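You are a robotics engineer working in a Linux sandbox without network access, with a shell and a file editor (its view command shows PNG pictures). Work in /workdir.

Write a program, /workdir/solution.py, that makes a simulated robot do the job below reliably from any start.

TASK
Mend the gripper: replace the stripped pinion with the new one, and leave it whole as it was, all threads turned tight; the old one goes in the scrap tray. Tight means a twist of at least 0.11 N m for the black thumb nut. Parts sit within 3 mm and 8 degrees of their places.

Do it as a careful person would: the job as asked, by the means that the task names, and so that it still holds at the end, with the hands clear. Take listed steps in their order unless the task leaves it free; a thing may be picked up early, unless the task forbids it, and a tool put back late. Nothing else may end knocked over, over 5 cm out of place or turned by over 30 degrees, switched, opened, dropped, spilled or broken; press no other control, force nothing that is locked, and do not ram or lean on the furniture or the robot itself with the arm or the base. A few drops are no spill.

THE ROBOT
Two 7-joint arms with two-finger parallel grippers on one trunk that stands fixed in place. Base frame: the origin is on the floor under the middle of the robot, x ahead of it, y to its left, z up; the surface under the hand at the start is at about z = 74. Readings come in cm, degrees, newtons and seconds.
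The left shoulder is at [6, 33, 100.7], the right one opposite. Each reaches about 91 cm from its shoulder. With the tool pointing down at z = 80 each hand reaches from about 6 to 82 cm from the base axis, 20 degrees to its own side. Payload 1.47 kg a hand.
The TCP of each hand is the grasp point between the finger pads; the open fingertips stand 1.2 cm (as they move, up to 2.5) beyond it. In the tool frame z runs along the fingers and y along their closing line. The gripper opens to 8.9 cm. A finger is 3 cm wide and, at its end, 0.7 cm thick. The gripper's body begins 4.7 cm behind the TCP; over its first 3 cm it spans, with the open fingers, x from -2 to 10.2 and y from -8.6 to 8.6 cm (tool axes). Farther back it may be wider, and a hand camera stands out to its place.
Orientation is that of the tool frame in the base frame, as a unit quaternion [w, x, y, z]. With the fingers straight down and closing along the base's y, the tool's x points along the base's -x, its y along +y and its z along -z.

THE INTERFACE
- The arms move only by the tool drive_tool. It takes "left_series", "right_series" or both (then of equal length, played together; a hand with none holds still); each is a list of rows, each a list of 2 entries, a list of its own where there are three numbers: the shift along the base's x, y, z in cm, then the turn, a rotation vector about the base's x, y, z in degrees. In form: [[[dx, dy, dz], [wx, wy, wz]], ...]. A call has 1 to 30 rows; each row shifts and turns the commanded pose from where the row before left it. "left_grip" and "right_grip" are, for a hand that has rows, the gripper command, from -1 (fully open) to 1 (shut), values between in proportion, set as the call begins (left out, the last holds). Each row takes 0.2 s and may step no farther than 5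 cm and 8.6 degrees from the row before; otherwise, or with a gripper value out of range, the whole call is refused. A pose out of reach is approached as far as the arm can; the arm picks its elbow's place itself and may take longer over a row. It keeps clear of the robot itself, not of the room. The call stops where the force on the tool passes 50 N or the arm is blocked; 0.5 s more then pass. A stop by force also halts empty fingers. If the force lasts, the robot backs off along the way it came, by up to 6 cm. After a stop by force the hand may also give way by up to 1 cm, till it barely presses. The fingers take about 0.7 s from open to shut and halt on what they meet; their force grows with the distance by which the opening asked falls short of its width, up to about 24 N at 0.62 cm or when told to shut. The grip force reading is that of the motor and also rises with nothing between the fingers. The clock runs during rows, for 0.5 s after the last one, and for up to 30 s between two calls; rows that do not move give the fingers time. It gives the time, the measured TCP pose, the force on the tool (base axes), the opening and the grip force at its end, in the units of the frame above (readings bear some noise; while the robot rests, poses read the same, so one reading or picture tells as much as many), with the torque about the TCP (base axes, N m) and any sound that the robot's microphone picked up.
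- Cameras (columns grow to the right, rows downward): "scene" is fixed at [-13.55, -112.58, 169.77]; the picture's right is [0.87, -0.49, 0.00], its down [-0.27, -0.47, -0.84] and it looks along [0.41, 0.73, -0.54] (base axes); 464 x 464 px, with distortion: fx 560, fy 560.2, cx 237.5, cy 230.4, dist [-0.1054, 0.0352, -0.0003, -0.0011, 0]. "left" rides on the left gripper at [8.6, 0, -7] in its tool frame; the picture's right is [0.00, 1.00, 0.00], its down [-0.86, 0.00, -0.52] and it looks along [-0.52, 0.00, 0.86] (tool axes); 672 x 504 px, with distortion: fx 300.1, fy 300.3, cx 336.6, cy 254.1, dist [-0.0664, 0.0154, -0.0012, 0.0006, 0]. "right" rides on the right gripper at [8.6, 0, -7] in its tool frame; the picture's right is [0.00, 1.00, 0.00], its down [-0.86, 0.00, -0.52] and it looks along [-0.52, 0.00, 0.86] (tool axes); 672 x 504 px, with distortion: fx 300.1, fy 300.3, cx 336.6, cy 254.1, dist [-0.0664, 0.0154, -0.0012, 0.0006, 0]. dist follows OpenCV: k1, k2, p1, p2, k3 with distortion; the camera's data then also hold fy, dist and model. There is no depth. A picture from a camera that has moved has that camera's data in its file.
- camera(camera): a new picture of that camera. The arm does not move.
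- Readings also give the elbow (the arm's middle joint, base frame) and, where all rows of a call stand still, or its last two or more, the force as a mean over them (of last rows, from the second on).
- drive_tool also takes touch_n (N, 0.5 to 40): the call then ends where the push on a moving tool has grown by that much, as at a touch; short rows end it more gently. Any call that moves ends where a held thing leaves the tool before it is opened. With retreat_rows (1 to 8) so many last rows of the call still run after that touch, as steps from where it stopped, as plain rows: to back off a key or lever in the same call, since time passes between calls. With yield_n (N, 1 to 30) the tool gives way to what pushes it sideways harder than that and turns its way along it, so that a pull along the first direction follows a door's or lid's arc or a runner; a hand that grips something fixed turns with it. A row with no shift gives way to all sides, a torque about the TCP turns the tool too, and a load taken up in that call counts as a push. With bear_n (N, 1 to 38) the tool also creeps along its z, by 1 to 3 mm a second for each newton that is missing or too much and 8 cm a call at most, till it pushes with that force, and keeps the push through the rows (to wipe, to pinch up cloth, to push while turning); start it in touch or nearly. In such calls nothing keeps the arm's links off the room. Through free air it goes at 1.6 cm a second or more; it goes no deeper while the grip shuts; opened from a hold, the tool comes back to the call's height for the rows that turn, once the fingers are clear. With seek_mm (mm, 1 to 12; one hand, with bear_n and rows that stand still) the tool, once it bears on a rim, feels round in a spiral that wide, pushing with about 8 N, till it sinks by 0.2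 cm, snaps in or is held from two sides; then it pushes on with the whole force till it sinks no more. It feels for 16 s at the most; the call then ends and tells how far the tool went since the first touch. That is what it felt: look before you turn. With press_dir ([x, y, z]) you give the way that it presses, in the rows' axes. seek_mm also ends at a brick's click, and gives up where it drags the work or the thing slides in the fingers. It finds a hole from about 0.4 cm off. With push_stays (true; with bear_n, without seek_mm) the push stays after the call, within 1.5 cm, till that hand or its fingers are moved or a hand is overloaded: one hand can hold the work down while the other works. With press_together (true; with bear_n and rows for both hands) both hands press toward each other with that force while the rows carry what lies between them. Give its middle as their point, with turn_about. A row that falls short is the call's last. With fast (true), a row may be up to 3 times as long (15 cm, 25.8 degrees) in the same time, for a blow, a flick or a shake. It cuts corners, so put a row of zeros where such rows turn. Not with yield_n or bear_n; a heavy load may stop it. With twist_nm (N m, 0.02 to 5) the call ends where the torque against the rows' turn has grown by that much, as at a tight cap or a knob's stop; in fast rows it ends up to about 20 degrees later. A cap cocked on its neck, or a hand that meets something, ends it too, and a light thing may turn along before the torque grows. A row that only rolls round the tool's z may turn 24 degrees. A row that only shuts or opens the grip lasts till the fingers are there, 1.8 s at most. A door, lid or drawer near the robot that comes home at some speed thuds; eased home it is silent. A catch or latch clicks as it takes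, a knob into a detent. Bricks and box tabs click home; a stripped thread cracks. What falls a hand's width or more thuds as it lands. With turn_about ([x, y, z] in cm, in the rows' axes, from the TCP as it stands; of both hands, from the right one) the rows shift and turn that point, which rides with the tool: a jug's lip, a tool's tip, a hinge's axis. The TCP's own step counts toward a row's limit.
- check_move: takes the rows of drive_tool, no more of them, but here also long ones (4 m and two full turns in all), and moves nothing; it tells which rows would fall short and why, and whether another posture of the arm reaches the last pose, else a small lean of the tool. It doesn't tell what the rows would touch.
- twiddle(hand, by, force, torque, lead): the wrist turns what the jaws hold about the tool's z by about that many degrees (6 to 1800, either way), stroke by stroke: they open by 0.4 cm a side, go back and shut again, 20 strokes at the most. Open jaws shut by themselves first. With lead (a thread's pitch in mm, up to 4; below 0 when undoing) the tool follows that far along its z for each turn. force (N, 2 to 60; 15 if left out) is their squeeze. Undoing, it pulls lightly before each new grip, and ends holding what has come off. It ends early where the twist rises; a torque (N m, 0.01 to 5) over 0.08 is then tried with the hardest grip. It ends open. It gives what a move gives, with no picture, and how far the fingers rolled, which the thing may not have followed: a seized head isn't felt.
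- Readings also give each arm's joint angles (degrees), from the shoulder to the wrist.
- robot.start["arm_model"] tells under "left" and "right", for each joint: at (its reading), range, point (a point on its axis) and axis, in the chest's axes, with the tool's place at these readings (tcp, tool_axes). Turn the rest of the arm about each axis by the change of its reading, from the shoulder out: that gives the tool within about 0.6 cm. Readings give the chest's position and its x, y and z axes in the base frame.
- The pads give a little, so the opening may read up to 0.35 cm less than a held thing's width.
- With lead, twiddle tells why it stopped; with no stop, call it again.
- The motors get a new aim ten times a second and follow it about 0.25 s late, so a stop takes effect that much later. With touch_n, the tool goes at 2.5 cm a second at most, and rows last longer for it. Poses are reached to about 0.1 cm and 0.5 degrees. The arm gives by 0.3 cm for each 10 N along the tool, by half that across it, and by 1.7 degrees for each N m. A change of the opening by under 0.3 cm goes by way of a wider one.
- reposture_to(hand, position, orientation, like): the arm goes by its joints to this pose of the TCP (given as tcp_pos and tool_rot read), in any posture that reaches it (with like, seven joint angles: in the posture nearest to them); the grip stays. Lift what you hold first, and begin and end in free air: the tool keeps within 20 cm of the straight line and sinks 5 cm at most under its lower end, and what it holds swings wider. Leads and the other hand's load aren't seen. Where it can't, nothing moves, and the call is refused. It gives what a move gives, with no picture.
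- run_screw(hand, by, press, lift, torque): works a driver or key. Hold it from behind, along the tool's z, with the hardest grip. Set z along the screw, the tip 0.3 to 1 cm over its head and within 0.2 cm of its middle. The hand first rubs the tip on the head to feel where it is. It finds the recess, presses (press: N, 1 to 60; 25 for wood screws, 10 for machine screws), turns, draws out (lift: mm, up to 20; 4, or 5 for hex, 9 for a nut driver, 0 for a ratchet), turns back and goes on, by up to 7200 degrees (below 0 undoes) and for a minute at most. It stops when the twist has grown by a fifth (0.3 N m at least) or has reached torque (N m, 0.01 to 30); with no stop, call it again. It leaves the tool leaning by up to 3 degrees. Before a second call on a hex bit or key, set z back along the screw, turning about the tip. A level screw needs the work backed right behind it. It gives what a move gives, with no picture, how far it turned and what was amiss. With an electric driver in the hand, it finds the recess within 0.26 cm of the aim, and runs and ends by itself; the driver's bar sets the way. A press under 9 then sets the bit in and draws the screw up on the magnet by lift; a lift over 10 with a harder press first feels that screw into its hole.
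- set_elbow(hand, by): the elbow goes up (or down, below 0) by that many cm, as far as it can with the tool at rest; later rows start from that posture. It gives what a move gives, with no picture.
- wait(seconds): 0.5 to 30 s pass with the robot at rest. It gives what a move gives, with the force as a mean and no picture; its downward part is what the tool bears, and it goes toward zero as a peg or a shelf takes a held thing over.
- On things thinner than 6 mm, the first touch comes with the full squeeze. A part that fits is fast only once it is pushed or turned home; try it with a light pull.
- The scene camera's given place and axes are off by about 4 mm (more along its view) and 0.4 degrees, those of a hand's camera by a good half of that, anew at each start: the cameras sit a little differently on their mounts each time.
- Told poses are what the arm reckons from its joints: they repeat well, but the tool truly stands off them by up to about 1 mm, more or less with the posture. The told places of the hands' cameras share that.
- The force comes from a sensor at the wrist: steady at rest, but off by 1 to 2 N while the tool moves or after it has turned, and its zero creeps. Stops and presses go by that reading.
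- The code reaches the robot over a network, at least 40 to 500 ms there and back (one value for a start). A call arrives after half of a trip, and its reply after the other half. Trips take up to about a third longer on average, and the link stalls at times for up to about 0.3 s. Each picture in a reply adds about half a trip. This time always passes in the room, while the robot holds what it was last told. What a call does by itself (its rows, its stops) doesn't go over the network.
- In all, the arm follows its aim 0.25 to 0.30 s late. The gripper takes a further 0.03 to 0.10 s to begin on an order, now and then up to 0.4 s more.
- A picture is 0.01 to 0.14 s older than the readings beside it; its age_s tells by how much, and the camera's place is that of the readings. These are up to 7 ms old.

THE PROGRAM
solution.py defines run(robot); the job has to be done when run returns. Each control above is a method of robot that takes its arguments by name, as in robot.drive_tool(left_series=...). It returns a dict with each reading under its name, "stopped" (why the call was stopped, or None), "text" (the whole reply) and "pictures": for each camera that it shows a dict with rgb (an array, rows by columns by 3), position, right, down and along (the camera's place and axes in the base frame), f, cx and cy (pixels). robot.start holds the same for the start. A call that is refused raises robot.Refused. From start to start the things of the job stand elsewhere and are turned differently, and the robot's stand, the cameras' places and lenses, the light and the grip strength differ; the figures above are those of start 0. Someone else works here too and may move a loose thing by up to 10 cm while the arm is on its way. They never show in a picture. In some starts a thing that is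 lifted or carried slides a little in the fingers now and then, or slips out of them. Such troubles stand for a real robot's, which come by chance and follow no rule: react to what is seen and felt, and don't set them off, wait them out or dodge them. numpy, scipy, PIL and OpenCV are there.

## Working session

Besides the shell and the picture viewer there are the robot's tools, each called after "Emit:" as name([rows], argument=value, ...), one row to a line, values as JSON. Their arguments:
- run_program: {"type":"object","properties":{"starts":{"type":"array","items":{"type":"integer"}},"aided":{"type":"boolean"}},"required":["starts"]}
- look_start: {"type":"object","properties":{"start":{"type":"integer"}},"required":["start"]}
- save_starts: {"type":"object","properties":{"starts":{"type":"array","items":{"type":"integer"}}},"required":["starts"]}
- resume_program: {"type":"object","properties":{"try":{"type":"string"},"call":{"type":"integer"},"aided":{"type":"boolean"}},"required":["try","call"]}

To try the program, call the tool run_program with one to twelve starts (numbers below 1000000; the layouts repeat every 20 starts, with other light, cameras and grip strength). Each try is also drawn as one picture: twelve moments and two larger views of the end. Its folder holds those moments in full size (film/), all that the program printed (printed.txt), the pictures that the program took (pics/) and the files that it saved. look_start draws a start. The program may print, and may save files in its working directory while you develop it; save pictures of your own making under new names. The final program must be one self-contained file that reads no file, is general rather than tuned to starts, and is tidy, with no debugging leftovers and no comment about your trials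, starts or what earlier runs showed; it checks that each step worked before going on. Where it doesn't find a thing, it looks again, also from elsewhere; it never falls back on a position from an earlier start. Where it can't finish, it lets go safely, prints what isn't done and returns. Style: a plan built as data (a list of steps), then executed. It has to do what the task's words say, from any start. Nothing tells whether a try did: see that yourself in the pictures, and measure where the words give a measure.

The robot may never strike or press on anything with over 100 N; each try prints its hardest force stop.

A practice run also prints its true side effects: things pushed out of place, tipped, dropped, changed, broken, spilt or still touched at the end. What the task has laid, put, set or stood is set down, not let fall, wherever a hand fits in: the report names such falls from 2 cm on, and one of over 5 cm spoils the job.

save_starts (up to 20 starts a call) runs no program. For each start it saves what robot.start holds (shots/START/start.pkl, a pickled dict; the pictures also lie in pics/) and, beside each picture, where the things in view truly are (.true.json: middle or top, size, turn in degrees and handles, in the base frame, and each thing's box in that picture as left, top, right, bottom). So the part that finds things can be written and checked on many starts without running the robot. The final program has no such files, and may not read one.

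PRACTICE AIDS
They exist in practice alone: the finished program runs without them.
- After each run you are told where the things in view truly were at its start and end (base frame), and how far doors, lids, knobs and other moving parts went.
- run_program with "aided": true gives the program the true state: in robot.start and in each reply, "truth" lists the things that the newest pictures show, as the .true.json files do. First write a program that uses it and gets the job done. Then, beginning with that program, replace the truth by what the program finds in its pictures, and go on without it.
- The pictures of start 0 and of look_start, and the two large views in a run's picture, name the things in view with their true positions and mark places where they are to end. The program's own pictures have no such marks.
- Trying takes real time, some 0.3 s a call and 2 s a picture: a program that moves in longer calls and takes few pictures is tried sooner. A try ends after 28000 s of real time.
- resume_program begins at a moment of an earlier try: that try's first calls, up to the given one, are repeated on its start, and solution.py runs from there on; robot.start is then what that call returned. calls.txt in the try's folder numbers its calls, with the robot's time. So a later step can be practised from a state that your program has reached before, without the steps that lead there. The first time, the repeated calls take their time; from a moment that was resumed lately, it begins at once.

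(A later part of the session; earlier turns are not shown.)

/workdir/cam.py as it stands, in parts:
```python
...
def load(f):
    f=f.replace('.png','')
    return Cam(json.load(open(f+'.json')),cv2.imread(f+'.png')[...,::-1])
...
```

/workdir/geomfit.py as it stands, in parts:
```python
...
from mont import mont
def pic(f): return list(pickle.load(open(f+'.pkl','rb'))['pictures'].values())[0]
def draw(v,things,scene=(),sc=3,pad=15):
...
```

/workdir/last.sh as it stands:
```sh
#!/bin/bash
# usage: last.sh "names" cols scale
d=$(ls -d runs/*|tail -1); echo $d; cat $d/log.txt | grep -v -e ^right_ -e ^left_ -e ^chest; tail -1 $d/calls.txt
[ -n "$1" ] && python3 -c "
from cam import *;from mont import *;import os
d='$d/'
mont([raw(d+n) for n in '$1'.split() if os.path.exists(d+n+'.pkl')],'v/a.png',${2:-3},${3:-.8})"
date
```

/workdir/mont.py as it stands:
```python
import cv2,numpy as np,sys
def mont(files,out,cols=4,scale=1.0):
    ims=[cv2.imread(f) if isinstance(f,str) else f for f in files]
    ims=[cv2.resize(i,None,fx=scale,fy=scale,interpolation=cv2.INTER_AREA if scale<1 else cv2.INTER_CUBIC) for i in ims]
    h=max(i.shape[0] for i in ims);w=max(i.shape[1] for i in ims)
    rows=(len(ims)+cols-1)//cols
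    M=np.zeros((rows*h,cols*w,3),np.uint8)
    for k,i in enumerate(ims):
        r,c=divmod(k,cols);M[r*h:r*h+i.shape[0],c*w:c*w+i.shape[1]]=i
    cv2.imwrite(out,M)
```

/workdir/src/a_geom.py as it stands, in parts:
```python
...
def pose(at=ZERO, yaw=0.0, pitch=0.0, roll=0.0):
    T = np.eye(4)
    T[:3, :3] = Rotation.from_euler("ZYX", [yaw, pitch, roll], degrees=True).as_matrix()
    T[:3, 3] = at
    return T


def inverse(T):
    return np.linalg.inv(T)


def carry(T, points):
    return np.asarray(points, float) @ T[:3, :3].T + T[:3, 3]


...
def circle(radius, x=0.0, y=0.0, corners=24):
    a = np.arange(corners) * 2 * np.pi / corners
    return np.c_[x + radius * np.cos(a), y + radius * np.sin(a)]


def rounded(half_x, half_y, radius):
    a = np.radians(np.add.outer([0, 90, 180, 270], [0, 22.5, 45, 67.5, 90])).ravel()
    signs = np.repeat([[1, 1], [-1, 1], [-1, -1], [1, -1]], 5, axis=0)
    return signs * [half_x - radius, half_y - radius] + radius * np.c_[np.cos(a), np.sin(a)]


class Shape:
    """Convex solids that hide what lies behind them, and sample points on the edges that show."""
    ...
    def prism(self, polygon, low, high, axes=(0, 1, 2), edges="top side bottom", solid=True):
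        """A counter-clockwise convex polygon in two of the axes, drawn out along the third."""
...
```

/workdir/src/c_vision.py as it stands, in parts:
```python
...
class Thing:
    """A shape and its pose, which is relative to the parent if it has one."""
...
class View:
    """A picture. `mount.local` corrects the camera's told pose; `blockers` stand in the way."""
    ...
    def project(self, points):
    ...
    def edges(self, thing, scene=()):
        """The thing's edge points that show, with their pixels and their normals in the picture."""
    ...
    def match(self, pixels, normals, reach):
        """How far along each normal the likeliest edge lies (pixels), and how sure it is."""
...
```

```bash
cd /workdir && ./last.sh "b6 b7 c0 c2 c4 c6 c7 c8 c9" 3 .85 | cut -c1-280
```

```text
runs/011_start8
r tray 433.2 p [46.48, -14.57, 78.9] [89.8, 0.0, 0.0] F [0.3, 0.1, 0.4] T [0.0, 0.03, 0.0] gap 1.48 27.5 j7 111.8 stopped in row 8 (right hand): the force on the tool changed by as much as was asked; the commanded pose now lies on the row's line, as far along as the tool got
l  456.7 p [48.15, 7.9, 84.95] [-89.9, 0.0, 0.0] F [0.0, -0.7, -0.3] T [0.11, 0.0, 0.0] gap 1.52 28.1 j7 122.2 
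[48.16  7.9  85.  ] [48.14  7.9  84.98] [24.2, 12.8, 6.8, 121.8, -1.9, 45.4, 122.2]
[48.16  7.94 85.  ] [48.15  8.   84.94] [24.1, 12.7, 6.8, 122.0, -1.9, 45.4, 122.1]
[48.16  7.98 85.  ] [48.15  7.98 84.94] [24.1, 12.7, 6.8, 121.9, -1.9, 45.4, 122.1]
[48.16  8.02 85.  ] [48.12  8.1  84.91] [24.0, 12.6, 6.7, 122.1, -1.9, 45.3, 122.0]
[48.16  7.98 85.  ] [48.12  8.09 84.92] [24.0, 12.6, 6.7, 122.1, -1.9, 45.3, 122.0]
[48.16  7.94 85.  ] [48.12  7.98 85.01] [24.1, 12.7, 6.8, 121.9, -1.9, 45.5, 122.1]
[48.16  7.9  85.  ] [48.12  8.   85.01] [24.1, 12.7, 6.8, 121.9, -1.9, 45.5, 122.1]
[48.16  7.86 85.  ] [48.12  7.88 84.99] [24.2, 12.8, 6.8, 121.8, -1.9, 45.5, 122.2]
[48.16  7.82 85.  ] [48.12  7.89 84.99] [24.2, 12.8, 6.8, 121.8, -1.9, 45.5, 122.2]
[48.16  7.78 85.  ] [48.14  7.78 84.99] [24.2, 12.9, 6.8, 121.6, -1.9, 45.5, 122.3]
[48.16  7.74 85.  ] [48.14  7.79 84.98] [24.2, 12.9, 6.8, 121.7, -1.9, 45.5, 122.3]
[48.16  7.7  85.  ] [48.14  7.79 84.98] [24.2, 12.9, 6.8, 121.7, -1.9, 45.5, 122.3]
[48.16  7.74 85.  ] [48.14  7.79 84.98] [24.2, 12.9, 6.8, 121.7, -1.9, 45.5, 122.3]
[48.16  7.78 85.  ] [48.14  7.79 84.98] [24.2, 12.9, 6.8, 121.7, -1.9, 45.5, 122.3]
[48.16  7.82 85.  ] [48.14  7.89 84.92] [24.2, 12.8, 6.8, 121.8, -1.9, 45.4, 122.2]
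[48.16  7.86 85.  ] [48.14  7.88 84.93] [24.2, 12.8, 6.8, 121.8, -1.9, 45.4, 122.2]
[48.2   7.86 85.  ] [48.14  7.88 84.93] [24.2, 12.8, 6.8, 121.8, -1.9, 45.4, 122.2]
[48.24  7.86 85.  ] [48.25  7.91 84.94] [24.1, 13.0, 6.8, 121.6, -1.9, 45.4, 122.1]
[48.28  7.86 85.  ] [48.24  7.9  84.94] [24.1, 13.0, 6.8, 121.7, -1.9, 45.4, 122.2]
[48.32  7.86 85.  ] [48.24  7.9  84.94] [24.1, 13.0, 6.8, 121.7, -1.9, 45.4, 122.2]
[48.28  7.86 85.  ] [48.24  7.9  84.94] [24.1, 13.0, 6.8, 121.7, -1.9, 45.4, 122.2]
[48.24  7.86 85.  ] [48.24  7.91 84.94] [24.1, 13.0, 6.8, 121.7, -1.9, 45.4, 122.2]
[48.2   7.86 85.  ] [48.24  7.9  84.94] [24.1, 13.0, 6.8, 121.7, -1.9, 45.4, 122.2]
[48.16  7.86 85.  ] [48.11  7.89 85.01] [24.2, 12.7, 6.8, 121.8, -1.9, 45.5, 122.2]
[48.12  7.86 85.  ] [48.12  7.89 84.99] [24.2, 12.8, 6.8, 121.8, -1.9, 45.5, 122.2]
[48.08  7.86 85.  ] [48.12  7.89 84.98] [24.2, 12.8, 6.8, 121.8, -1.9, 45.5, 122.2]
[48.12  7.86 85.  ] [48.13  7.89 84.94] [24.2, 12.8, 6.8, 121.9, -1.9, 45.4, 122.2]
[48.16  7.86 85.  ] [48.11  7.88 84.94] [24.2, 12.8, 6.8, 121.9, -1.9, 45.4, 122.2]
      new pinion [48.1, 7.9, 82.4] 173.0 0 [81.2, 83.6]
      white toothed rack [46.2, 6.8, 80.2] -92.0 0 [79.0, 81.4]
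      white toothed rack [50.1, 8.7, 80.2] 89.0 0 [79.0, 81.4]
      teal gripper body [48.2, 7.8, 77.8] -91.0 0 [74.8, 80.9]
l in 483.3 p [48.17, 7.85, 83.55] [-89.9, -0.2, -0.0] F [0.5, -0.9, -0.5] T [0.0, 0.0, 0.01] gap 1.52 27.8 j7 122.4 stopped in row 16 (left hand): the force on the tool changed by as much as was asked; the commanded pose now lies on the row's line, as far along as the tool got
l wig0.06 485.9 p [48.15, 7.88, 82.75] [-90.0, -0.1, 0.1] F [0.3, -0.4, -0.2] T [0.04, 0.06, 0.01] gap 1.52 27.7 j7 122.6 
      new pinion [48.1, 7.9, 80.2] 173.0 0 [79.0, 81.4]
      white toothed rack [46.2, 7.1, 80.2] -91.0 0 [79.0, 81.4]
      white toothed rack [50.1, 8.6, 80.2] 89.0 0 [79.0, 81.4]
      teal gripper body [48.1, 7.9, 77.8] -91.0 0 [74.8, 80.9]
clock: 485.9
left joints allow a turn about the tool's z of: [330.0, -60.0]
l after 486.7 p [48.17, 7.88, 82.75] [-90.0, -0.1, 0.1] F [0.1, -0.3, 0.0] T [0.05, 0.04, 0.01] gap 1.52 28.1 j7 122.5 
      new pinion [48.1, 7.9, 80.2] 173.0 0 [79.0, 81.4]
      white toothed rack [46.2, 7.1, 80.2] -91.0 0 [79.0, 81.4]
      white toothed rack [50.1, 8.6, 80.2] 89.0 0 [79.0, 81.4]
      teal gripper body [48.1, 7.9, 77.8] -91.0 0 [74.8, 80.9]
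r  501.1 p [33.88, -14.3, 77.99] [-179.9, -0.0, 0.1] F [-0.4, -0.1, 0.3] T [0.0, -0.06, 0.0] gap 4.02 27.6 j7 35.2 
      new pinion [48.1, 7.9, 80.2] 173.0 0 [79.0, 81.4]
      grey gear cover [48.1, 7.6, 85.2] -90.0 0 [84.4, 85.9]
      white toothed rack [46.2, 7.1, 80.2] -91.0 0 [79.0, 81.4]
      white toothed rack [50.1, 8.6, 80.2] 89.0 0 [79.0, 81.4]
      teal gripper body [48.1, 7.9, 77.8] -91.0 0 [74.8, 80.9]
r cover 507.6 p [47.94, 7.88, 84.6] [179.3, 0.0, 0.0] F [0.1, 0.0, 0.4] T [0.0, 0.01, 0.0] gap 4.02 27.8 j7 40.2 stopped in row 8 (right hand): the force on the tool changed by as much as was asked; the commanded pose now lies on the row's line, as far along as the tool got
r wig0.06 510.4 p [48.02, 7.87, 83.91] [179.3, 0.0, 0.0] F [1.1, 0.9, 0.3] T [0.08, 0.01, -0.06] gap 4.02 27.8 j7 40.2 
      grey gear cover [48.1, 7.8, 81.5] -91.0 0 [80.7, 82.2]
      white toothed rack [46.2, 7.1, 80.2] -91.0 0 [79.0, 81.4]
      white toothed rack [50.0, 8.6, 80.2] 89.0 0 [79.0, 81.4]
      teal gripper body [48.1, 7.8, 77.8] -91.0 0 [74.8, 80.9]
r wig0.1 513.0 p [47.98, 7.91, 83.1] [179.1, 0.0, 0.0] F [-0.7, -0.5, 2.9] T [0.02, 0.05, -0.01] gap 4.02 27.6 j7 40.2 
      grey gear cover [48.1, 7.8, 80.6] -91.0 0 [79.9, 81.4]
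      white toothed rack [46.1, 7.1, 80.2] -90.0 0 [79.0, 81.4]
      white toothed rack [49.9, 8.6, 80.2] 89.0 0 [79.0, 81.4]
      teal gripper body [48.0, 7.8, 77.8] -91.0 0 [74.8, 80.9]
r wig0.14 515.6 p [47.97, 7.88, 83.1] [179.2, 0.0, 0.0] F [0.0, -0.6, 2.6] T [0.16, 0.0, 0.0] gap 4.02 27.7 j7 40.2 
      grey gear cover [48.1, 7.8, 80.6] -91.0 0 [79.9, 81.4]
      white toothed rack [46.1, 7.0, 80.2] -90.0 0 [79.0, 81.4]
      white toothed rack [50.0, 8.6, 80.2] 89.0 0 [79.0, 81.4]
      teal gripper body [48.0, 7.8, 77.8] -91.0 0 [74.8, 80.9]
r wig0.18 518.2 p [47.93, 7.92, 83.1] [179.2, 0.1, -0.0] F [0.4, 0.2, 2.6] T [0.06, 0.09, 0.01] gap 4.02 27.8 j7 40.3 
      grey gear cover [48.0, 7.8, 80.6] -91.0 0 [79.9, 81.4]
      white toothed rack [46.1, 7.1, 80.2] -90.0 0 [79.0, 81.4]
      white toothed rack [49.9, 8.6, 80.2] 89.0 0 [79.0, 81.4]
      teal gripper body [48.0, 7.8, 77.8] -91.0 0 [74.8, 80.9]
r wig0.1 520.8 p [47.94, 7.89, 83.09] [179.2, 0.0, 0.0] F [-0.5, -0.7, 2.7] T [0.14, 0.03, 0.03] gap 4.02 27.7 j7 40.2 
      grey gear cover [48.0, 7.8, 80.6] -91.0 0 [79.9, 81.4]
      white toothed rack [46.1, 7.1, 80.2] -90.0 0 [79.0, 81.4]
      white toothed rack [49.9, 8.6, 80.2] 89.0 0 [79.0, 81.4]
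      teal gripper body [48.0, 7.8, 77.8] -91.0 0 [74.8, 80.9]
r wig0.1 523.4 p [47.94, 7.88, 83.09] [179.2, 0.0, 0.0] F [0.2, 0.4, 2.5] T [0.0, -0.01, 0.01] gap 4.02 28.0 j7 40.3 
      grey gear cover [48.0, 7.8, 80.6] -91.0 0 [79.9, 81.4]
      white toothed rack [46.1, 7.0, 80.2] -90.0 0 [79.0, 81.4]
      white toothed rack [49.9, 8.6, 80.2] 90.0 0 [79.0, 81.4]
      teal gripper body [48.0, 7.8, 77.8] -91.0 0 [74.8, 80.9]
r seek 540.4 p [47.68, 8.02, 82.99] [176.9, 0.2, -0.3] F [1.3, -0.6, 7.8] T [0.1, -0.18, -0.08] gap 4.02 28.0 j7 43.1 the right tool went since the first touch: [-0.27, 0.16, -0.07]
clock: 540.4
right joints allow a turn about the tool's z of: [160.0, -250.0]
the right tool went since the first touch: [-0.27, 0.16, -0.07]
      grey gear cover [47.8, 7.9, 80.6] -93.0 0 [79.9, 81.4]
      white toothed rack [45.9, 7.4, 80.2] -93.0 0 [79.0, 81.4]
      white toothed rack [49.8, 8.6, 80.2] 88.0 0 [79.0, 81.4]
      teal gripper body [47.8, 8.0, 77.8] -93.0 0 [74.8, 80.9]
      new pinion [47.8, 7.9, 80.2] 164.0 0 [79.0, 81.4]
      grey gear cover [47.8, 7.9, 80.6] -93.0 0 [79.9, 81.4]
      white toothed rack [45.9, 7.4, 80.2] -94.0 0 [79.0, 81.4]
      white toothed rack [49.8, 8.6, 80.2] 87.0 0 [79.0, 81.4]
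      teal gripper body [47.8, 8.0, 77.8] -93.0 0 [74.8, 80.9]
r  550.8 p [47.63, 4.31, 79.96] [91.2, -33.3, -0.5] F [-0.1, 0.0, -0.3] T [0.03, -0.02, -0.01] gap 8.89 0.1 j7 68.3 
r held 553.3 p [47.62, 4.28, 79.98] [91.1, -33.3, -0.1] F [-1.0, -1.6, 3.2] T [0.02, 0.09, 0.01] gap 7.06 27.0 j7 68.5 
l  561.8 p [37.84, 16.86, 77.65] [-89.8, -0.1, 0.1] F [-0.1, 0.3, -0.2] T [-0.03, -0.02, 0.01] gap 1.52 27.8 j7 117.4 
      black thumb nut [38.0, -24.1, 75.4] 98.0 0 [74.8, 76.0]
      black thumb nut [45.7, 12.7, 83.8] -81.0 1 [83.2, 84.4]
      teal gripper body [47.6, 8.0, 77.8] -89.0 0 [74.8, 80.9]
l nut 569.3 p [45.2, 12.77, 83.43] [-45.0, 0.0, 0.1] F [0.0, 0.1, -0.2] T [-0.05, 0.06, -0.01] gap 1.52 27.4 j7 163.2 stopped in row 12 (left hand): the force on the tool changed by as much as was asked; the commanded pose now lies on the row's line, as far along as the tool got
      black thumb nut [38.0, -24.1, 75.4] 98.0 0 [74.8, 76.0]
      black thumb nut [45.1, 12.8, 81.3] -36.0 0 [80.7, 81.9]
      teal gripper body [47.5, 8.0, 77.8] -89.0 0 [74.8, 80.9]
l roll0 571.3 p [45.13, 12.79, 83.41] [-180.0, 0.2, 0.2] F [-3.3, 3.0, 3.5] T [0.09, 0.09, 0.01] gap 1.52 28.1 j7 29.3 
l roll1 577.7 p [45.13, 12.82, 83.16] [179.9, 0.1, 0.1] F [-2.3, 1.4, 1.5] T [0.14, 0.15, 0.01] gap 1.44 6.1 j7 29.2 
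      black thumb nut [38.0, -24.1, 75.4] 98.0 0 [74.8, 76.0]
      black thumb nut [45.2, 12.8, 81.2] 68.0 0 [80.6, 81.8]
l roll2 584.5 p [45.18, 12.83, 83.1] [179.8, 0.1, 0.5] F [-2.7, 1.0, 1.0] T [0.13, 0.17, 0.02] gap 1.44 5.9 j7 28.6 
l roll3 591.9 p [45.21, 12.82, 83.02] [179.9, 0.0, 0.0] F [-2.4, 1.4, 0.7] T [0.13, 0.15, 0.01] gap 1.44 5.8 j7 29.1 
l roll4 598.8 p [45.19, 12.83, 83.01] [179.7, 0.1, 0.3] F [-2.2, 1.5, 0.2] T [0.13, 0.14, 0.02] gap 1.44 5.7 j7 28.4 
l roll5 605.3 p [45.23, 12.8, 82.97] [179.9, 0.1, 0.1] F [-1.2, 0.5, -0.2] T [0.06, 0.12, -0.02] gap 1.44 5.7 j7 28.9 
      black thumb nut [38.0, -24.1, 75.4] 98.0 0 [74.8, 76.0]
      black thumb nut [45.2, 12.8, 81.1] -112.0 0 [80.5, 81.7]
l roll6 611.8 p [45.18, 12.81, 82.94] [179.8, 0.2, 0.2] F [-2.3, 1.2, 0.9] T [0.11, 0.17, 0.0] gap 1.44 5.7 j7 28.8 
l roll7 618.1 p [45.17, 12.81, 82.9] [179.8, 0.3, 0.3] F [-1.9, 1.6, 1.1] T [0.14, 0.15, 0.01] gap 1.44 6.1 j7 28.6 
l roll8 624.5 p [45.19, 12.77, 82.86] [179.8, 0.3, 0.2] F [-0.1, 1.5, -0.2] T [0.11, 0.09, 0.02] gap 1.44 5.6 j7 28.8 
l roll9 630.9 p [45.2, 12.78, 82.89] [-179.8, 0.0, 0.0] F [-1.0, 1.1, -0.6] T [0.08, 0.12, 0.02] gap 1.44 5.3 j7 29.2 
      black thumb nut [38.0, -24.1, 75.4] 98.0 0 [74.8, 76.0]
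      black thumb nut [45.2, 12.8, 81.0] 68.0 0 [80.4, 81.6]
l roll10 637.9 p [45.18, 12.82, 82.79] [179.8, 0.3, 0.2] F [-2.5, 1.7, 1.3] T [0.08, 0.16, 0.02] gap 1.44 5.6 j7 28.6 
l roll11 644.3 p [45.23, 12.83, 82.81] [179.7, -0.1, 0.0] F [-2.6, 1.0, 0.5] T [0.13, 0.15, 0.02] gap 1.44 5.7 j7 28.6 
l roll12 651.3 p [45.21, 12.78, 82.76] [-180.0, 0.3, 0.3] F [-0.8, 0.9, -0.4] T [0.08, 0.08, 0.02] gap 1.44 5.5 j7 28.8 
l roll13 657.9 p [45.19, 12.83, 82.75] [179.7, 0.2, 0.3] F [-2.3, 0.9, 0.8] T [0.04, 0.16, 0.02] gap 1.44 5.2 j7 28.3 
      black thumb nut [38.0, -24.0, 75.4] 98.0 0 [74.8, 76.0]
      black thumb nut [45.3, 12.8, 80.8] -112.0 0 [80.2, 81.4]
l roll14 664.3 p [45.19, 12.81, 82.72] [179.5, 0.2, 0.1] F [-2.8, 0.7, 0.9] T [0.13, 0.11, 0.01] gap 1.44 5.7 j7 28.5 
l roll15 670.7 p [45.2, 12.8, 82.71] [-179.7, 0.2, 0.3] F [-0.5, 0.8, -0.5] T [0.13, 0.08, 0.04] gap 1.44 5.8 j7 28.9 
l roll16 677.9 p [45.27, 12.79, 82.72] [-179.9, 0.1, 0.0] F [0.1, 1.3, -0.6] T [0.15, 0.1, 0.0] gap 1.56 8.0 j7 29.1 
l roll17 683.0 p [45.25, 12.72, 82.72] [-74.6, 0.2, 0.3] F [0.6, 0.4, 0.9] T [0.01, 0.05, 0.02] gap 1.48 6.6 j7 133.7 stopped in row 2 (left hand): the torque grew by the amount asked; the commanded pose is now the measured one
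      black thumb nut [38.0, -24.0, 75.4] 98.0 0 [74.8, 76.0]
      black thumb nut [45.2, 12.8, 80.8] -48.0 0 [80.2, 81.4]
      black thumb nut [38.0, -24.0, 75.4] 98.0 0 [74.8, 76.0]
      black thumb nut [45.2, 12.8, 80.8] -48.0 0 [80.2, 81.4]
      teal gripper body [47.5, 8.1, 77.8] -89.0 0 [74.8, 80.9]
l  685.3 p [45.23, 12.63, 82.71] [-89.8, -0.4, 0.2] F [0.2, -0.2, -0.2] T [0.03, 0.02, -0.01] gap 2.46 0.1 j7 117.9 
l twiddle 701.7 p [45.22, 12.81, 82.71] [-117.7, -0.3, -0.0] F [0.5, -0.7, -0.2] T [0.1, 0.06, 0.0] gap 2.38 0.0 j7 90.1 fingers rolled: 63.0 | strokes: 2 | stopped: the twist at the wrist rose to the torque asked for
clock: 701.7
fingers rolled: 63.0
strokes: 2
stopped: the twist at the wrist rose to the torque asked for
      black thumb nut [38.0, -24.0, 75.4] 98.0 0 [74.8, 76.0]
      black thumb nut [45.2, 12.8, 80.8] -95.0 0 [80.2, 81.4]
      teal gripper body [47.6, 8.0, 77.8] -89.0 0 [74.8, 80.9]
l  704.6 p [45.23, 12.84, 82.71] [-80.0, -0.4, 0.0] F [-0.1, -0.7, -0.1] T [0.06, 0.06, 0.04] gap 1.48 27.3 j7 127.4 
l strength 705.4 p [45.25, 12.86, 82.71] [-81.1, -0.3, -0.0] F [0.5, 0.0, -0.3] T [-0.03, 0.05, 0.18] gap 1.48 27.6 j7 126.3 
l strength 706.2 p [45.25, 12.86, 82.71] [-82.8, -0.3, -0.0] F [0.4, -0.3, -0.3] T [0.05, -0.03, 0.21] gap 1.52 27.8 j7 124.6 
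l strength 707.0 p [45.24, 12.87, 82.73] [-84.3, -0.3, -0.0] F [0.4, -0.6, -0.4] T [0.06, -0.04, 0.22] gap 1.52 27.7 j7 123.1 
l strength 707.8 p [45.24, 12.87, 82.73] [-85.8, -0.3, -0.0] F [0.3, -0.2, -0.3] T [0.07, 0.0, 0.2] gap 1.52 28.4 j7 121.6 
l strength 708.6 p [45.25, 12.87, 82.73] [-87.2, -0.3, -0.0] F [0.8, -0.1, -0.3] T [0.02, 0.05, 0.13] gap 1.52 27.9 j7 120.1 
l strength 709.5 p [45.25, 12.87, 82.73] [-88.6, -0.3, -0.0] F [0.0, 0.2, -0.4] T [0.02, -0.05, 0.19] gap 1.52 27.6 j7 118.8 
l strength 710.3 p [45.25, 12.87, 82.73] [-90.1, -0.3, 0.0] F [0.0, 0.2, 0.2] T [0.02, 0.03, 0.17] gap 1.52 28.0 j7 117.4 
l strength 711.1 p [45.25, 12.87, 82.73] [-92.1, -0.3, 0.0] F [0.4, -0.4, -0.4] T [0.08, 0.0, 0.16] gap 1.56 27.8 j7 115.4 
l strength 712.9 p [45.22, 12.87, 82.74] [-122.0, -0.4, 0.2] F [0.3, -0.3, -0.3] T [0.07, 0.09, 0.18] gap 1.44 27.6 j7 85.5 
      orange gripper finger [35.1, -3.9, 78.2] -90.0 0 [74.8, 81.6]
      orange gripper finger [39.0, 24.1, 78.2] 90.0 0 [74.8, 81.6]
l  723.4 p [38.02, 23.98, 79.42] [-90.2, -0.3, 0.0] F [-0.1, 0.0, 0.4] T [0.0, -0.02, 0.01] gap 1.79 27.8 j7 104.1 
      white toothed rack [45.6, 7.3, 80.2] -89.0 0 [79.0, 81.4]
      white toothed rack [49.4, 8.7, 80.2] 90.0 0 [79.0, 81.4]
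      orange gripper finger [35.1, -3.9, 78.2] -90.0 0 [74.8, 81.6]
      orange gripper finger [49.2, 11.0, 86.8] 90.0 0 [83.4, 90.2]
      teal gripper body [47.5, 8.0, 77.8] -89.0 0 [74.8, 80.9]
l finger 729.7 p [47.6, 10.73, 86.01] [-90.2, -0.2, -0.1] F [0.3, 0.1, 0.3] T [-0.02, 0.0, 0.0] gap 1.79 27.3 j7 119.4 stopped in row 9 (left hand): the force on the tool changed by as much as was asked; the commanded pose now lies on the row's line, as far along as the tool got
      white toothed rack [45.6, 7.3, 80.2] -89.0 0 [79.0, 81.4]
      white toothed rack [49.4, 8.7, 80.2] 90.0 0 [79.0, 81.4]
      orange gripper finger [35.1, -3.9, 78.2] -90.0 0 [74.8, 81.6]
      orange gripper finger [48.5, 10.8, 84.8] 90.0 0 [81.4, 88.2]
l wig0.06 732.3 p [47.62, 10.75, 86.01] [-90.2, -0.2, 0.3] F [0.3, -0.3, 2.4] T [-0.08, -0.08, 0.0] gap 1.79 28.1 j7 119.8 
      white toothed rack [45.6, 7.2, 80.2] -89.0 0 [79.0, 81.4]
      white toothed rack [49.4, 8.7, 80.2] 90.0 0 [79.0, 81.4]
      orange gripper finger [35.1, -3.9, 78.2] -90.0 0 [74.8, 81.6]
      orange gripper finger [48.6, 10.8, 84.8] 90.0 0 [81.4, 88.2]
l wig0.1 734.9 p [47.61, 10.82, 85.68] [-90.1, -0.0, -0.2] F [0.5, 2.2, -0.4] T [0.07, -0.04, 0.03] gap 1.79 27.6 j7 119.9 
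      white toothed rack [45.6, 7.2, 80.2] -89.0 0 [79.0, 81.4]
      white toothed rack [49.5, 8.8, 80.2] 91.0 1 [79.0, 81.4]
      orange gripper finger [35.1, -3.9, 78.2] -90.0 0 [74.8, 81.6]
      orange gripper finger [48.6, 10.9, 84.4] 90.0 0 [81.0, 87.9]
l press8 737.9 p [47.61, 10.83, 84.94] [-90.2, -0.2, -0.1] F [0.1, 0.6, 0.8] T [-0.01, 0.01, 0.02] gap 1.79 27.3 j7 119.8 heard: snap | stopped in row 12 (left hand): the force on the tool changed by as much as was asked; the commanded pose now lies on the row's line, as far alon
      white toothed rack [45.6, 7.2, 80.2] -89.0 0 [79.0, 81.4]
      white toothed rack [49.5, 8.8, 80.2] 91.0 0 [79.0, 81.4]
      orange gripper finger [35.1, -3.9, 78.2] -90.0 0 [74.8, 81.6]
      orange gripper finger [48.5, 10.9, 83.7] 90.0 0 [80.3, 87.1]
l press15 740.3 p [47.61, 10.82, 84.94] [-90.2, -0.2, -0.1] F [-0.4, 0.3, 0.3] T [-0.01, 0.02, 0.01] gap 1.79 28.2 j7 119.7 stopped in row 9 (left hand): the force on the tool changed by as much as was asked; the commanded pose now lies on the row's line, as far along as the tool
      white toothed rack [45.6, 7.2, 80.2] -89.0 0 [79.0, 81.4]
      white toothed rack [49.5, 8.8, 80.2] 91.0 0 [79.0, 81.4]
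      orange gripper finger [35.1, -3.9, 78.2] -90.0 0 [74.8, 81.6]
      orange gripper finger [48.5, 10.9, 83.7] 90.0 0 [80.3, 87.1]
l press22 743.4 p [47.61, 10.81, 84.93] [-90.2, -0.2, -0.1] F [-0.1, 0.9, 0.5] T [-0.05, 0.02, 0.02] gap 1.79 27.5 j7 119.7 stopped in row 13 (left hand): the force on the tool changed by as much as was asked; the commanded pose now lies on the row's line, as far along as the too
      white toothed rack [45.6, 7.2, 80.2] -89.0 0 [79.0, 81.4]
      white toothed rack [49.5, 8.8, 80.2] 91.0 0 [79.0, 81.4]
      orange gripper finger [35.1, -3.9, 78.2] -90.0 0 [74.8, 81.6]
      orange gripper finger [48.5, 10.8, 83.7] 90.0 0 [80.3, 87.1]
l pull 744.3 p [47.61, 10.79, 85.04] [-90.2, -0.2, -0.1] F [-0.1, 0.0, -0.6] T [0.0, 0.02, 0.0] gap 1.79 28.6 j7 119.7 
      white toothed rack [45.6, 7.2, 80.2] -89.0 0 [79.0, 81.4]
      white toothed rack [49.4, 8.7, 80.2] 91.0 3 [79.0, 81.5]
      orange gripper finger [35.1, -3.9, 78.2] -90.0 0 [74.8, 81.6]
      black thumb nut [38.0, -24.0, 75.4] 98.0 0 [74.8, 76.0]
      orange gripper finger [48.3, 10.8, 83.7] 90.0 3 [80.2, 87.2]
      black thumb nut [45.2, 12.7, 80.8] -96.0 0 [80.2, 81.4]
      teal gripper body [47.6, 7.9, 77.8] -89.0 0 [74.8, 80.9]
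522 747.2 s camera
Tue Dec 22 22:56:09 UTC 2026
```

View /workdir/v/a.png

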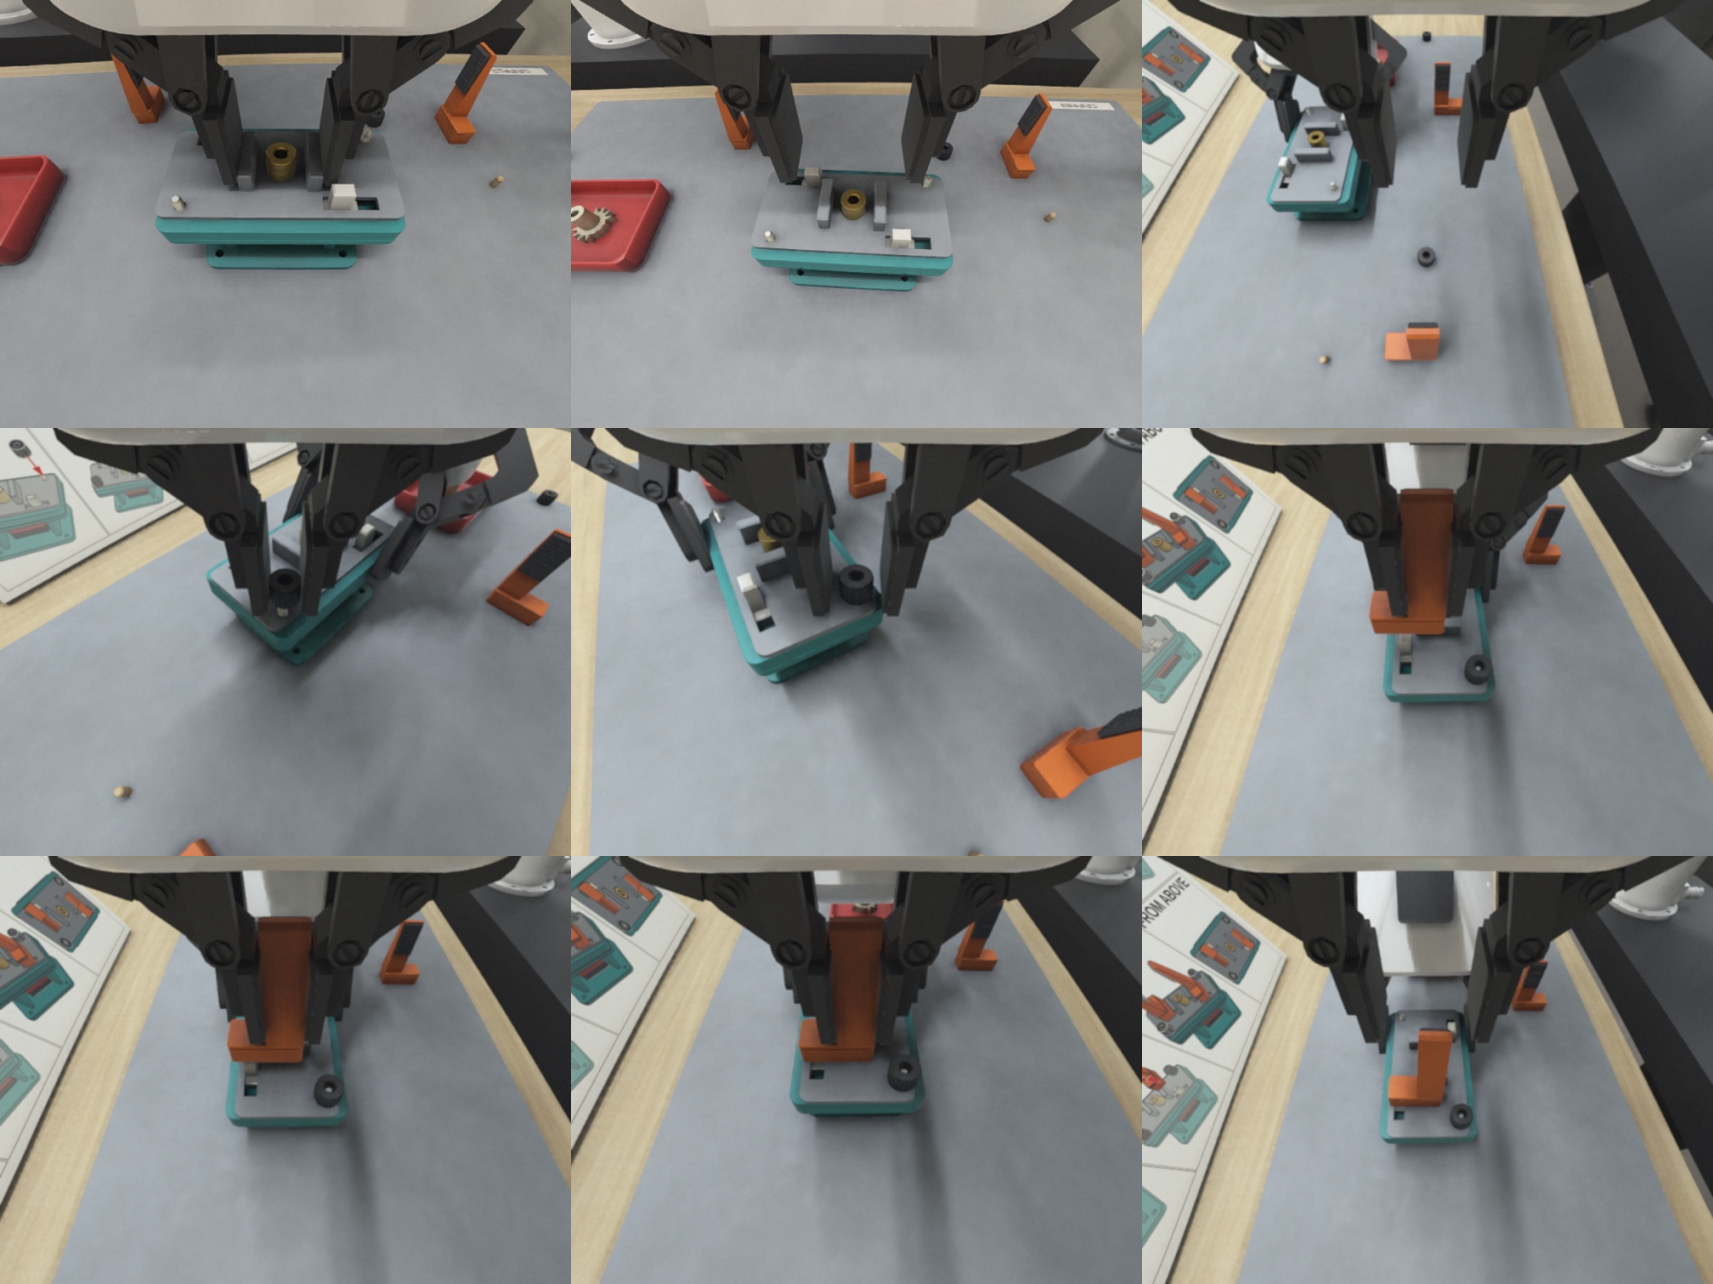

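```bash
cd /workdir
cat > src/b_parts.py <<'E'
# The body's frame: origin on the mat under its middle, y along the racks. Each part has its origin
# at its foot. The gripper looks the same when turned by half a turn; "side" is +1 or -1 along y.
FLOOR, DECK, COVER_TOP = 4.2, 5.1, 5.4
STUD, POST = (-2.3, 4.8), (2.1, 3.4)
POST_HEIGHT = 2.35
TEETH, PITCH_RADIUS = 14, 1.4
THREAD_PITCH, THREAD_LENGTH = 0.08, 0.46


def body_shape():
    shape = Shape(0.3)
    shape.prism(rounded(3.6, 4.75, 0.6), 0, 0.4, edges="")
    shape.prism(box(-2, 2, -3.3, 3.3), 0.4, 3.8, edges="")
    shape.prism(rounded(3.5, 6, 0.58), 3.77, FLOOR, edges="")
    shape.prism(rounded(3.5, 6, 0.58), 3.77, DECK, solid=False)
    shape.prism(circle(0.28, corners=12), FLOOR, 5.25, edges="side")
    pocket = np.array([[2.65, -4], [2.65, 5.235], [-1.4, 5.235], [-1.4, 4]])
    shape.outline(np.vstack([pocket, -pocket]), DECK)
    for side in (1, -1):
        for wall in (box(2.65, 3.5, -5.4, 5.4), box(-2.9, 2.9, 5.235, 6), box(-2.9, -1.4, 4, 5.6)):
            shape.prism(side * wall, 4.1, DECK, edges="")
        shape.prism(side * circle(0.22, *STUD, corners=12), DECK, 6.05, edges="side")
        shape.outline(side * box(-1.11, 1.11, 1.95, 3.75), 4.6)
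    return shape


def cover_shape():
    shape = Shape()
    shape.prism(rounded(2.9, 6, 0.52), 0, 0.3)
    shape.outline(circle(0.795), 0.3)
    for side in (1, -1):
        shape.prism(side * box(-1.49, 1.49, 1.31, 1.99), 0.3, 1.46)
        shape.outline(side * box(1.7, 2.5, 2.04, 4.75), 0.3)
        shape.outline(side * circle(0.245, *STUD, corners=12), 0.3)
    return shape


def nut_shape():
    shape = Shape(0.2)
    shape.prism(circle(0.775), 0, 1.19)
    shape.outline(circle(0.33, corners=16), 1.19)
    return shape


def pinion_shape():
    shape = Shape(0.2)
    shape.prism(circle(0.754), 0.88, 2.39)
    shape.outline(circle(0.307, corners=16), 2.39)
    shape.outline(circle(0.307, corners=16), 0, -UP)
    shape.prism(circle(1.5), 0, 0.7, edges="")
    return shape


def rack_shape():
    shape = Shape(0.2)
    shape.prism(box(-0.337, 0.337, -0.5, 0.5), 0.816, POST_HEIGHT)
    shape.prism(box(-0.437, 0.473, -5.2, 1), 0, 0.816, edges="top")
    return shape


def finger_shape():
    shape = Shape()
    shape.prism(box(-0.87, 2.85, -0.9, 0.9), 0, 1.35)
    blade = np.array([[-0.58, 1.35], [0.88, 1.35], [-0.07, 6.61], [-0.5, 6.81], [-0.58, 6.81]])
    shape.prism(blade, -0.894, 0.894, axes=(1, 2, 0))
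    shape.prism(box(-0.87, 0.87, -0.86, -0.58), 3.65, 6.66)
    return shape


def tray_shape():
    shape = Shape(0.5)
    shape.prism(rounded(4, 5.5, 1.1), 0, 2.2, solid=False)
    shape.prism(rounded(4, 5.5, 1.1), 0, 0.4, edges="")
    return shape


FULL_GAP = 8.9


def tip_length(gap):
    """How far the robot's fingertips stand beyond the TCP: they swing on links."""
    return float(np.sqrt(5.5 ** 2 - ((gap - 1.78) / 2) ** 2) - 3.0)


def hand_shape(gap, whole=True):
    """The robot's hand in the tool frame; if not whole, only what its own camera sees of it."""
    shape, y, tip = Shape(1.0), gap / 2, tip_length(gap)
    pad = np.array([[y, tip], [y, -4.7], [y + 1.6, -4.7], [y + 0.7, tip]])
    link = np.array([[y + 0.9, tip - 3.7], [0, -6.5], [y + 5.2, -6.5], [y + 5.2, tip - 6.4], [y + 2.1, tip - 3.7]])
    for outline, half_width in ((pad, 1.5), (link, 1.7)):
        for polygon in (outline, outline[::-1] * [-1, 1]):
            shape.prism(polygon, -half_width, half_width, axes=(1, 2, 0))
    shape.prism(box(-2.5, 10.4 if whole else 2.5, -5.5, 5.5), -7.7, -4.7)
    if whole:
        shape.prism(box(-6, 11, -5.5, 5.5), -22, -7.7)
    return shape


E
cat > dev.py <<'E'
import pickle,glob,json,sys,time,os
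for f in sorted(glob.glob('src/[a-y]_*.py')): exec(compile(open(f).read(),f,'exec'))
from mont import mont
np.set_printoptions(precision=2,suppress=True,linewidth=200)
six=lambda T:np.r_[T[:3,3],Rotation.from_matrix(T[:3,:3]).as_euler('ZYX',degrees=True)]
def pic(f): return list(pickle.load(open(f+'.pkl','rb'))['pictures'].values())[0]
def draw(v,things,scene=(),sc=3,pad=15,crop=True):
    im=cv2.resize(np.clip(255*(v.rgb[...,::-1]/255)**.7,0,255).astype(np.uint8),None,fx=sc,fy=sc,interpolation=cv2.INTER_CUBIC);al=[]
    for t in things:
        _,px,n=v.edges(t,[*things,*scene])
        if not len(px):continue
        off,s=v.match(px,n,1.5);al.append(px)
        for p,o,w in zip(px,off,s): cv2.circle(im,tuple(np.round((p+.5)*sc-.5).astype(int)),1,(0,255,0) if w>.2 and abs(o)<.7 else (0,0,255),-1)
    if not al or not crop: return np.ascontiguousarray(im[::-1,::-1])
    al=np.vstack(al);a=(np.maximum(al.min(0)-pad,0)*sc).astype(int);b=((al.max(0)+pad)*sc).astype(int)
    return np.ascontiguousarray(im[a[1]:b[1],a[0]:b[0]][::-1,::-1])
E
cat > t1.py <<'E'
from dev import *
st=pickle.load(open('shots/8/start.pkl','rb'))
print(st.keys()); print([ (j['at'],j['range']) for j in st['arm_model']['left']['joints']] if 'joints' in st['arm_model']['left'] else st['arm_model']['left'])
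q=st['left_tool_rot'];T=pose(st['left_tcp_pos']);T[:3,:3]=Rotation.from_quat([*q[1:],q[0]]).as_matrix()
M=inverse(T)@View(st['pictures']['left']).told;print(M)
m=pickle.load(open('mounts.pkl','rb'));ims=[]
for f,g in (('runs/009_start8/a5',8.89),('runs/009_start8/a6',2.96),('runs/011_start8/c2',1.52),('runs/011_start8/c9',4)):
    v=View(pic(f),Thing('m',None,m['8left']));H=Thing('h',hand_shape(g,False),v.told@inverse(M))
    im=cv2.resize(np.clip(255*(v.rgb[...,::-1]/255)**.6,0,255).astype(np.uint8),None,fx=1.3,fy=1.3)
    for p in v.project(carry(H.pose,H.shape.samples[:,:3])):cv2.circle(im,tuple((p*1.3).astype(int)),2,(0,0,255),-1)
    for p in v.project(carry(H.pose,H.shape.corners)):cv2.circle(im,tuple((p*1.3).astype(int)),2,(0,255,0),-1)
    ims.append(im[::-1,::-1])
mont(ims,'v/a.png',2,1)
# colours
ims=[]
for s in range(20):
    st=pickle.load(open(f'shots/{s}/start.pkl','rb'))
    ims.append(cv2.resize(st['pictures']['right']['rgb'][::-1,::-1,::-1],(336,252),interpolation=cv2.INTER_AREA))
mont(ims,'v/b.png',5,1)
E
python3 t1.py
```

```text
dict_keys(['stopped', 'text', 'clock', 'left_tcp_pos', 'left_tool_rot', 'left_force', 'left_torque', 'left_finger_gap', 'left_grip_force', 'left_joint angles', 'left_elbow', 'right_tcp_pos', 'right_tool_rot', 'right_force', 'right_torque', 'right_finger_gap', 'right_grip_force', 'right_joint angles', 'right_elbow', 'chest position', 'chest axes', 'pictures', 'arm_model'])
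{'at': [71.03, -25.36, -40.35, 118.31, -16.28, 81.91, -144.15], 'range': [[-175.0, 175.0], [-116.0, 118.0], [-175.0, 175.0], [-3.0, 181.0], [-175.0, 175.0], [-95.0, 178.0], [-175.0, 175.0]], 'point': [[6.0, 33.0, 0.0], [6.0, 33.0, 0.0], [1.92, 44.87, 26.48], [6.31, 42.55, 28.19], [35.91, 23.83, 30.72], [35.91, 23.83, 30.72], [42.06, 19.38, 21.02]], 'axis': [[0.0, 0.0, -1.0], [0.9457, 0.325, 0.0], [0.1392, -0.4051, -0.9036], [0.5305, 0.801, -0.2773], [-0.8022, 0.5801, 0.1412], [0.586, 0.8103, 0.0002], [0.0003, -0.0004, 1.0]], 'slides': [False, False, False, False, False, False, False], 'tcp': [42.06, 19.39, 6.04], 'tool_axes': [[-1.0, 0.0005, 0.0003], [0.0005, 1.0, 0.0004], [-0.0003, 0.0004, -1.0]]}
[[-0.   -0.86 -0.52  8.53]
 [ 1.   -0.   -0.   -0.01]
 [ 0.   -0.52  0.86 -7.04]
 [ 0.    0.    0.    1.  ]]
```

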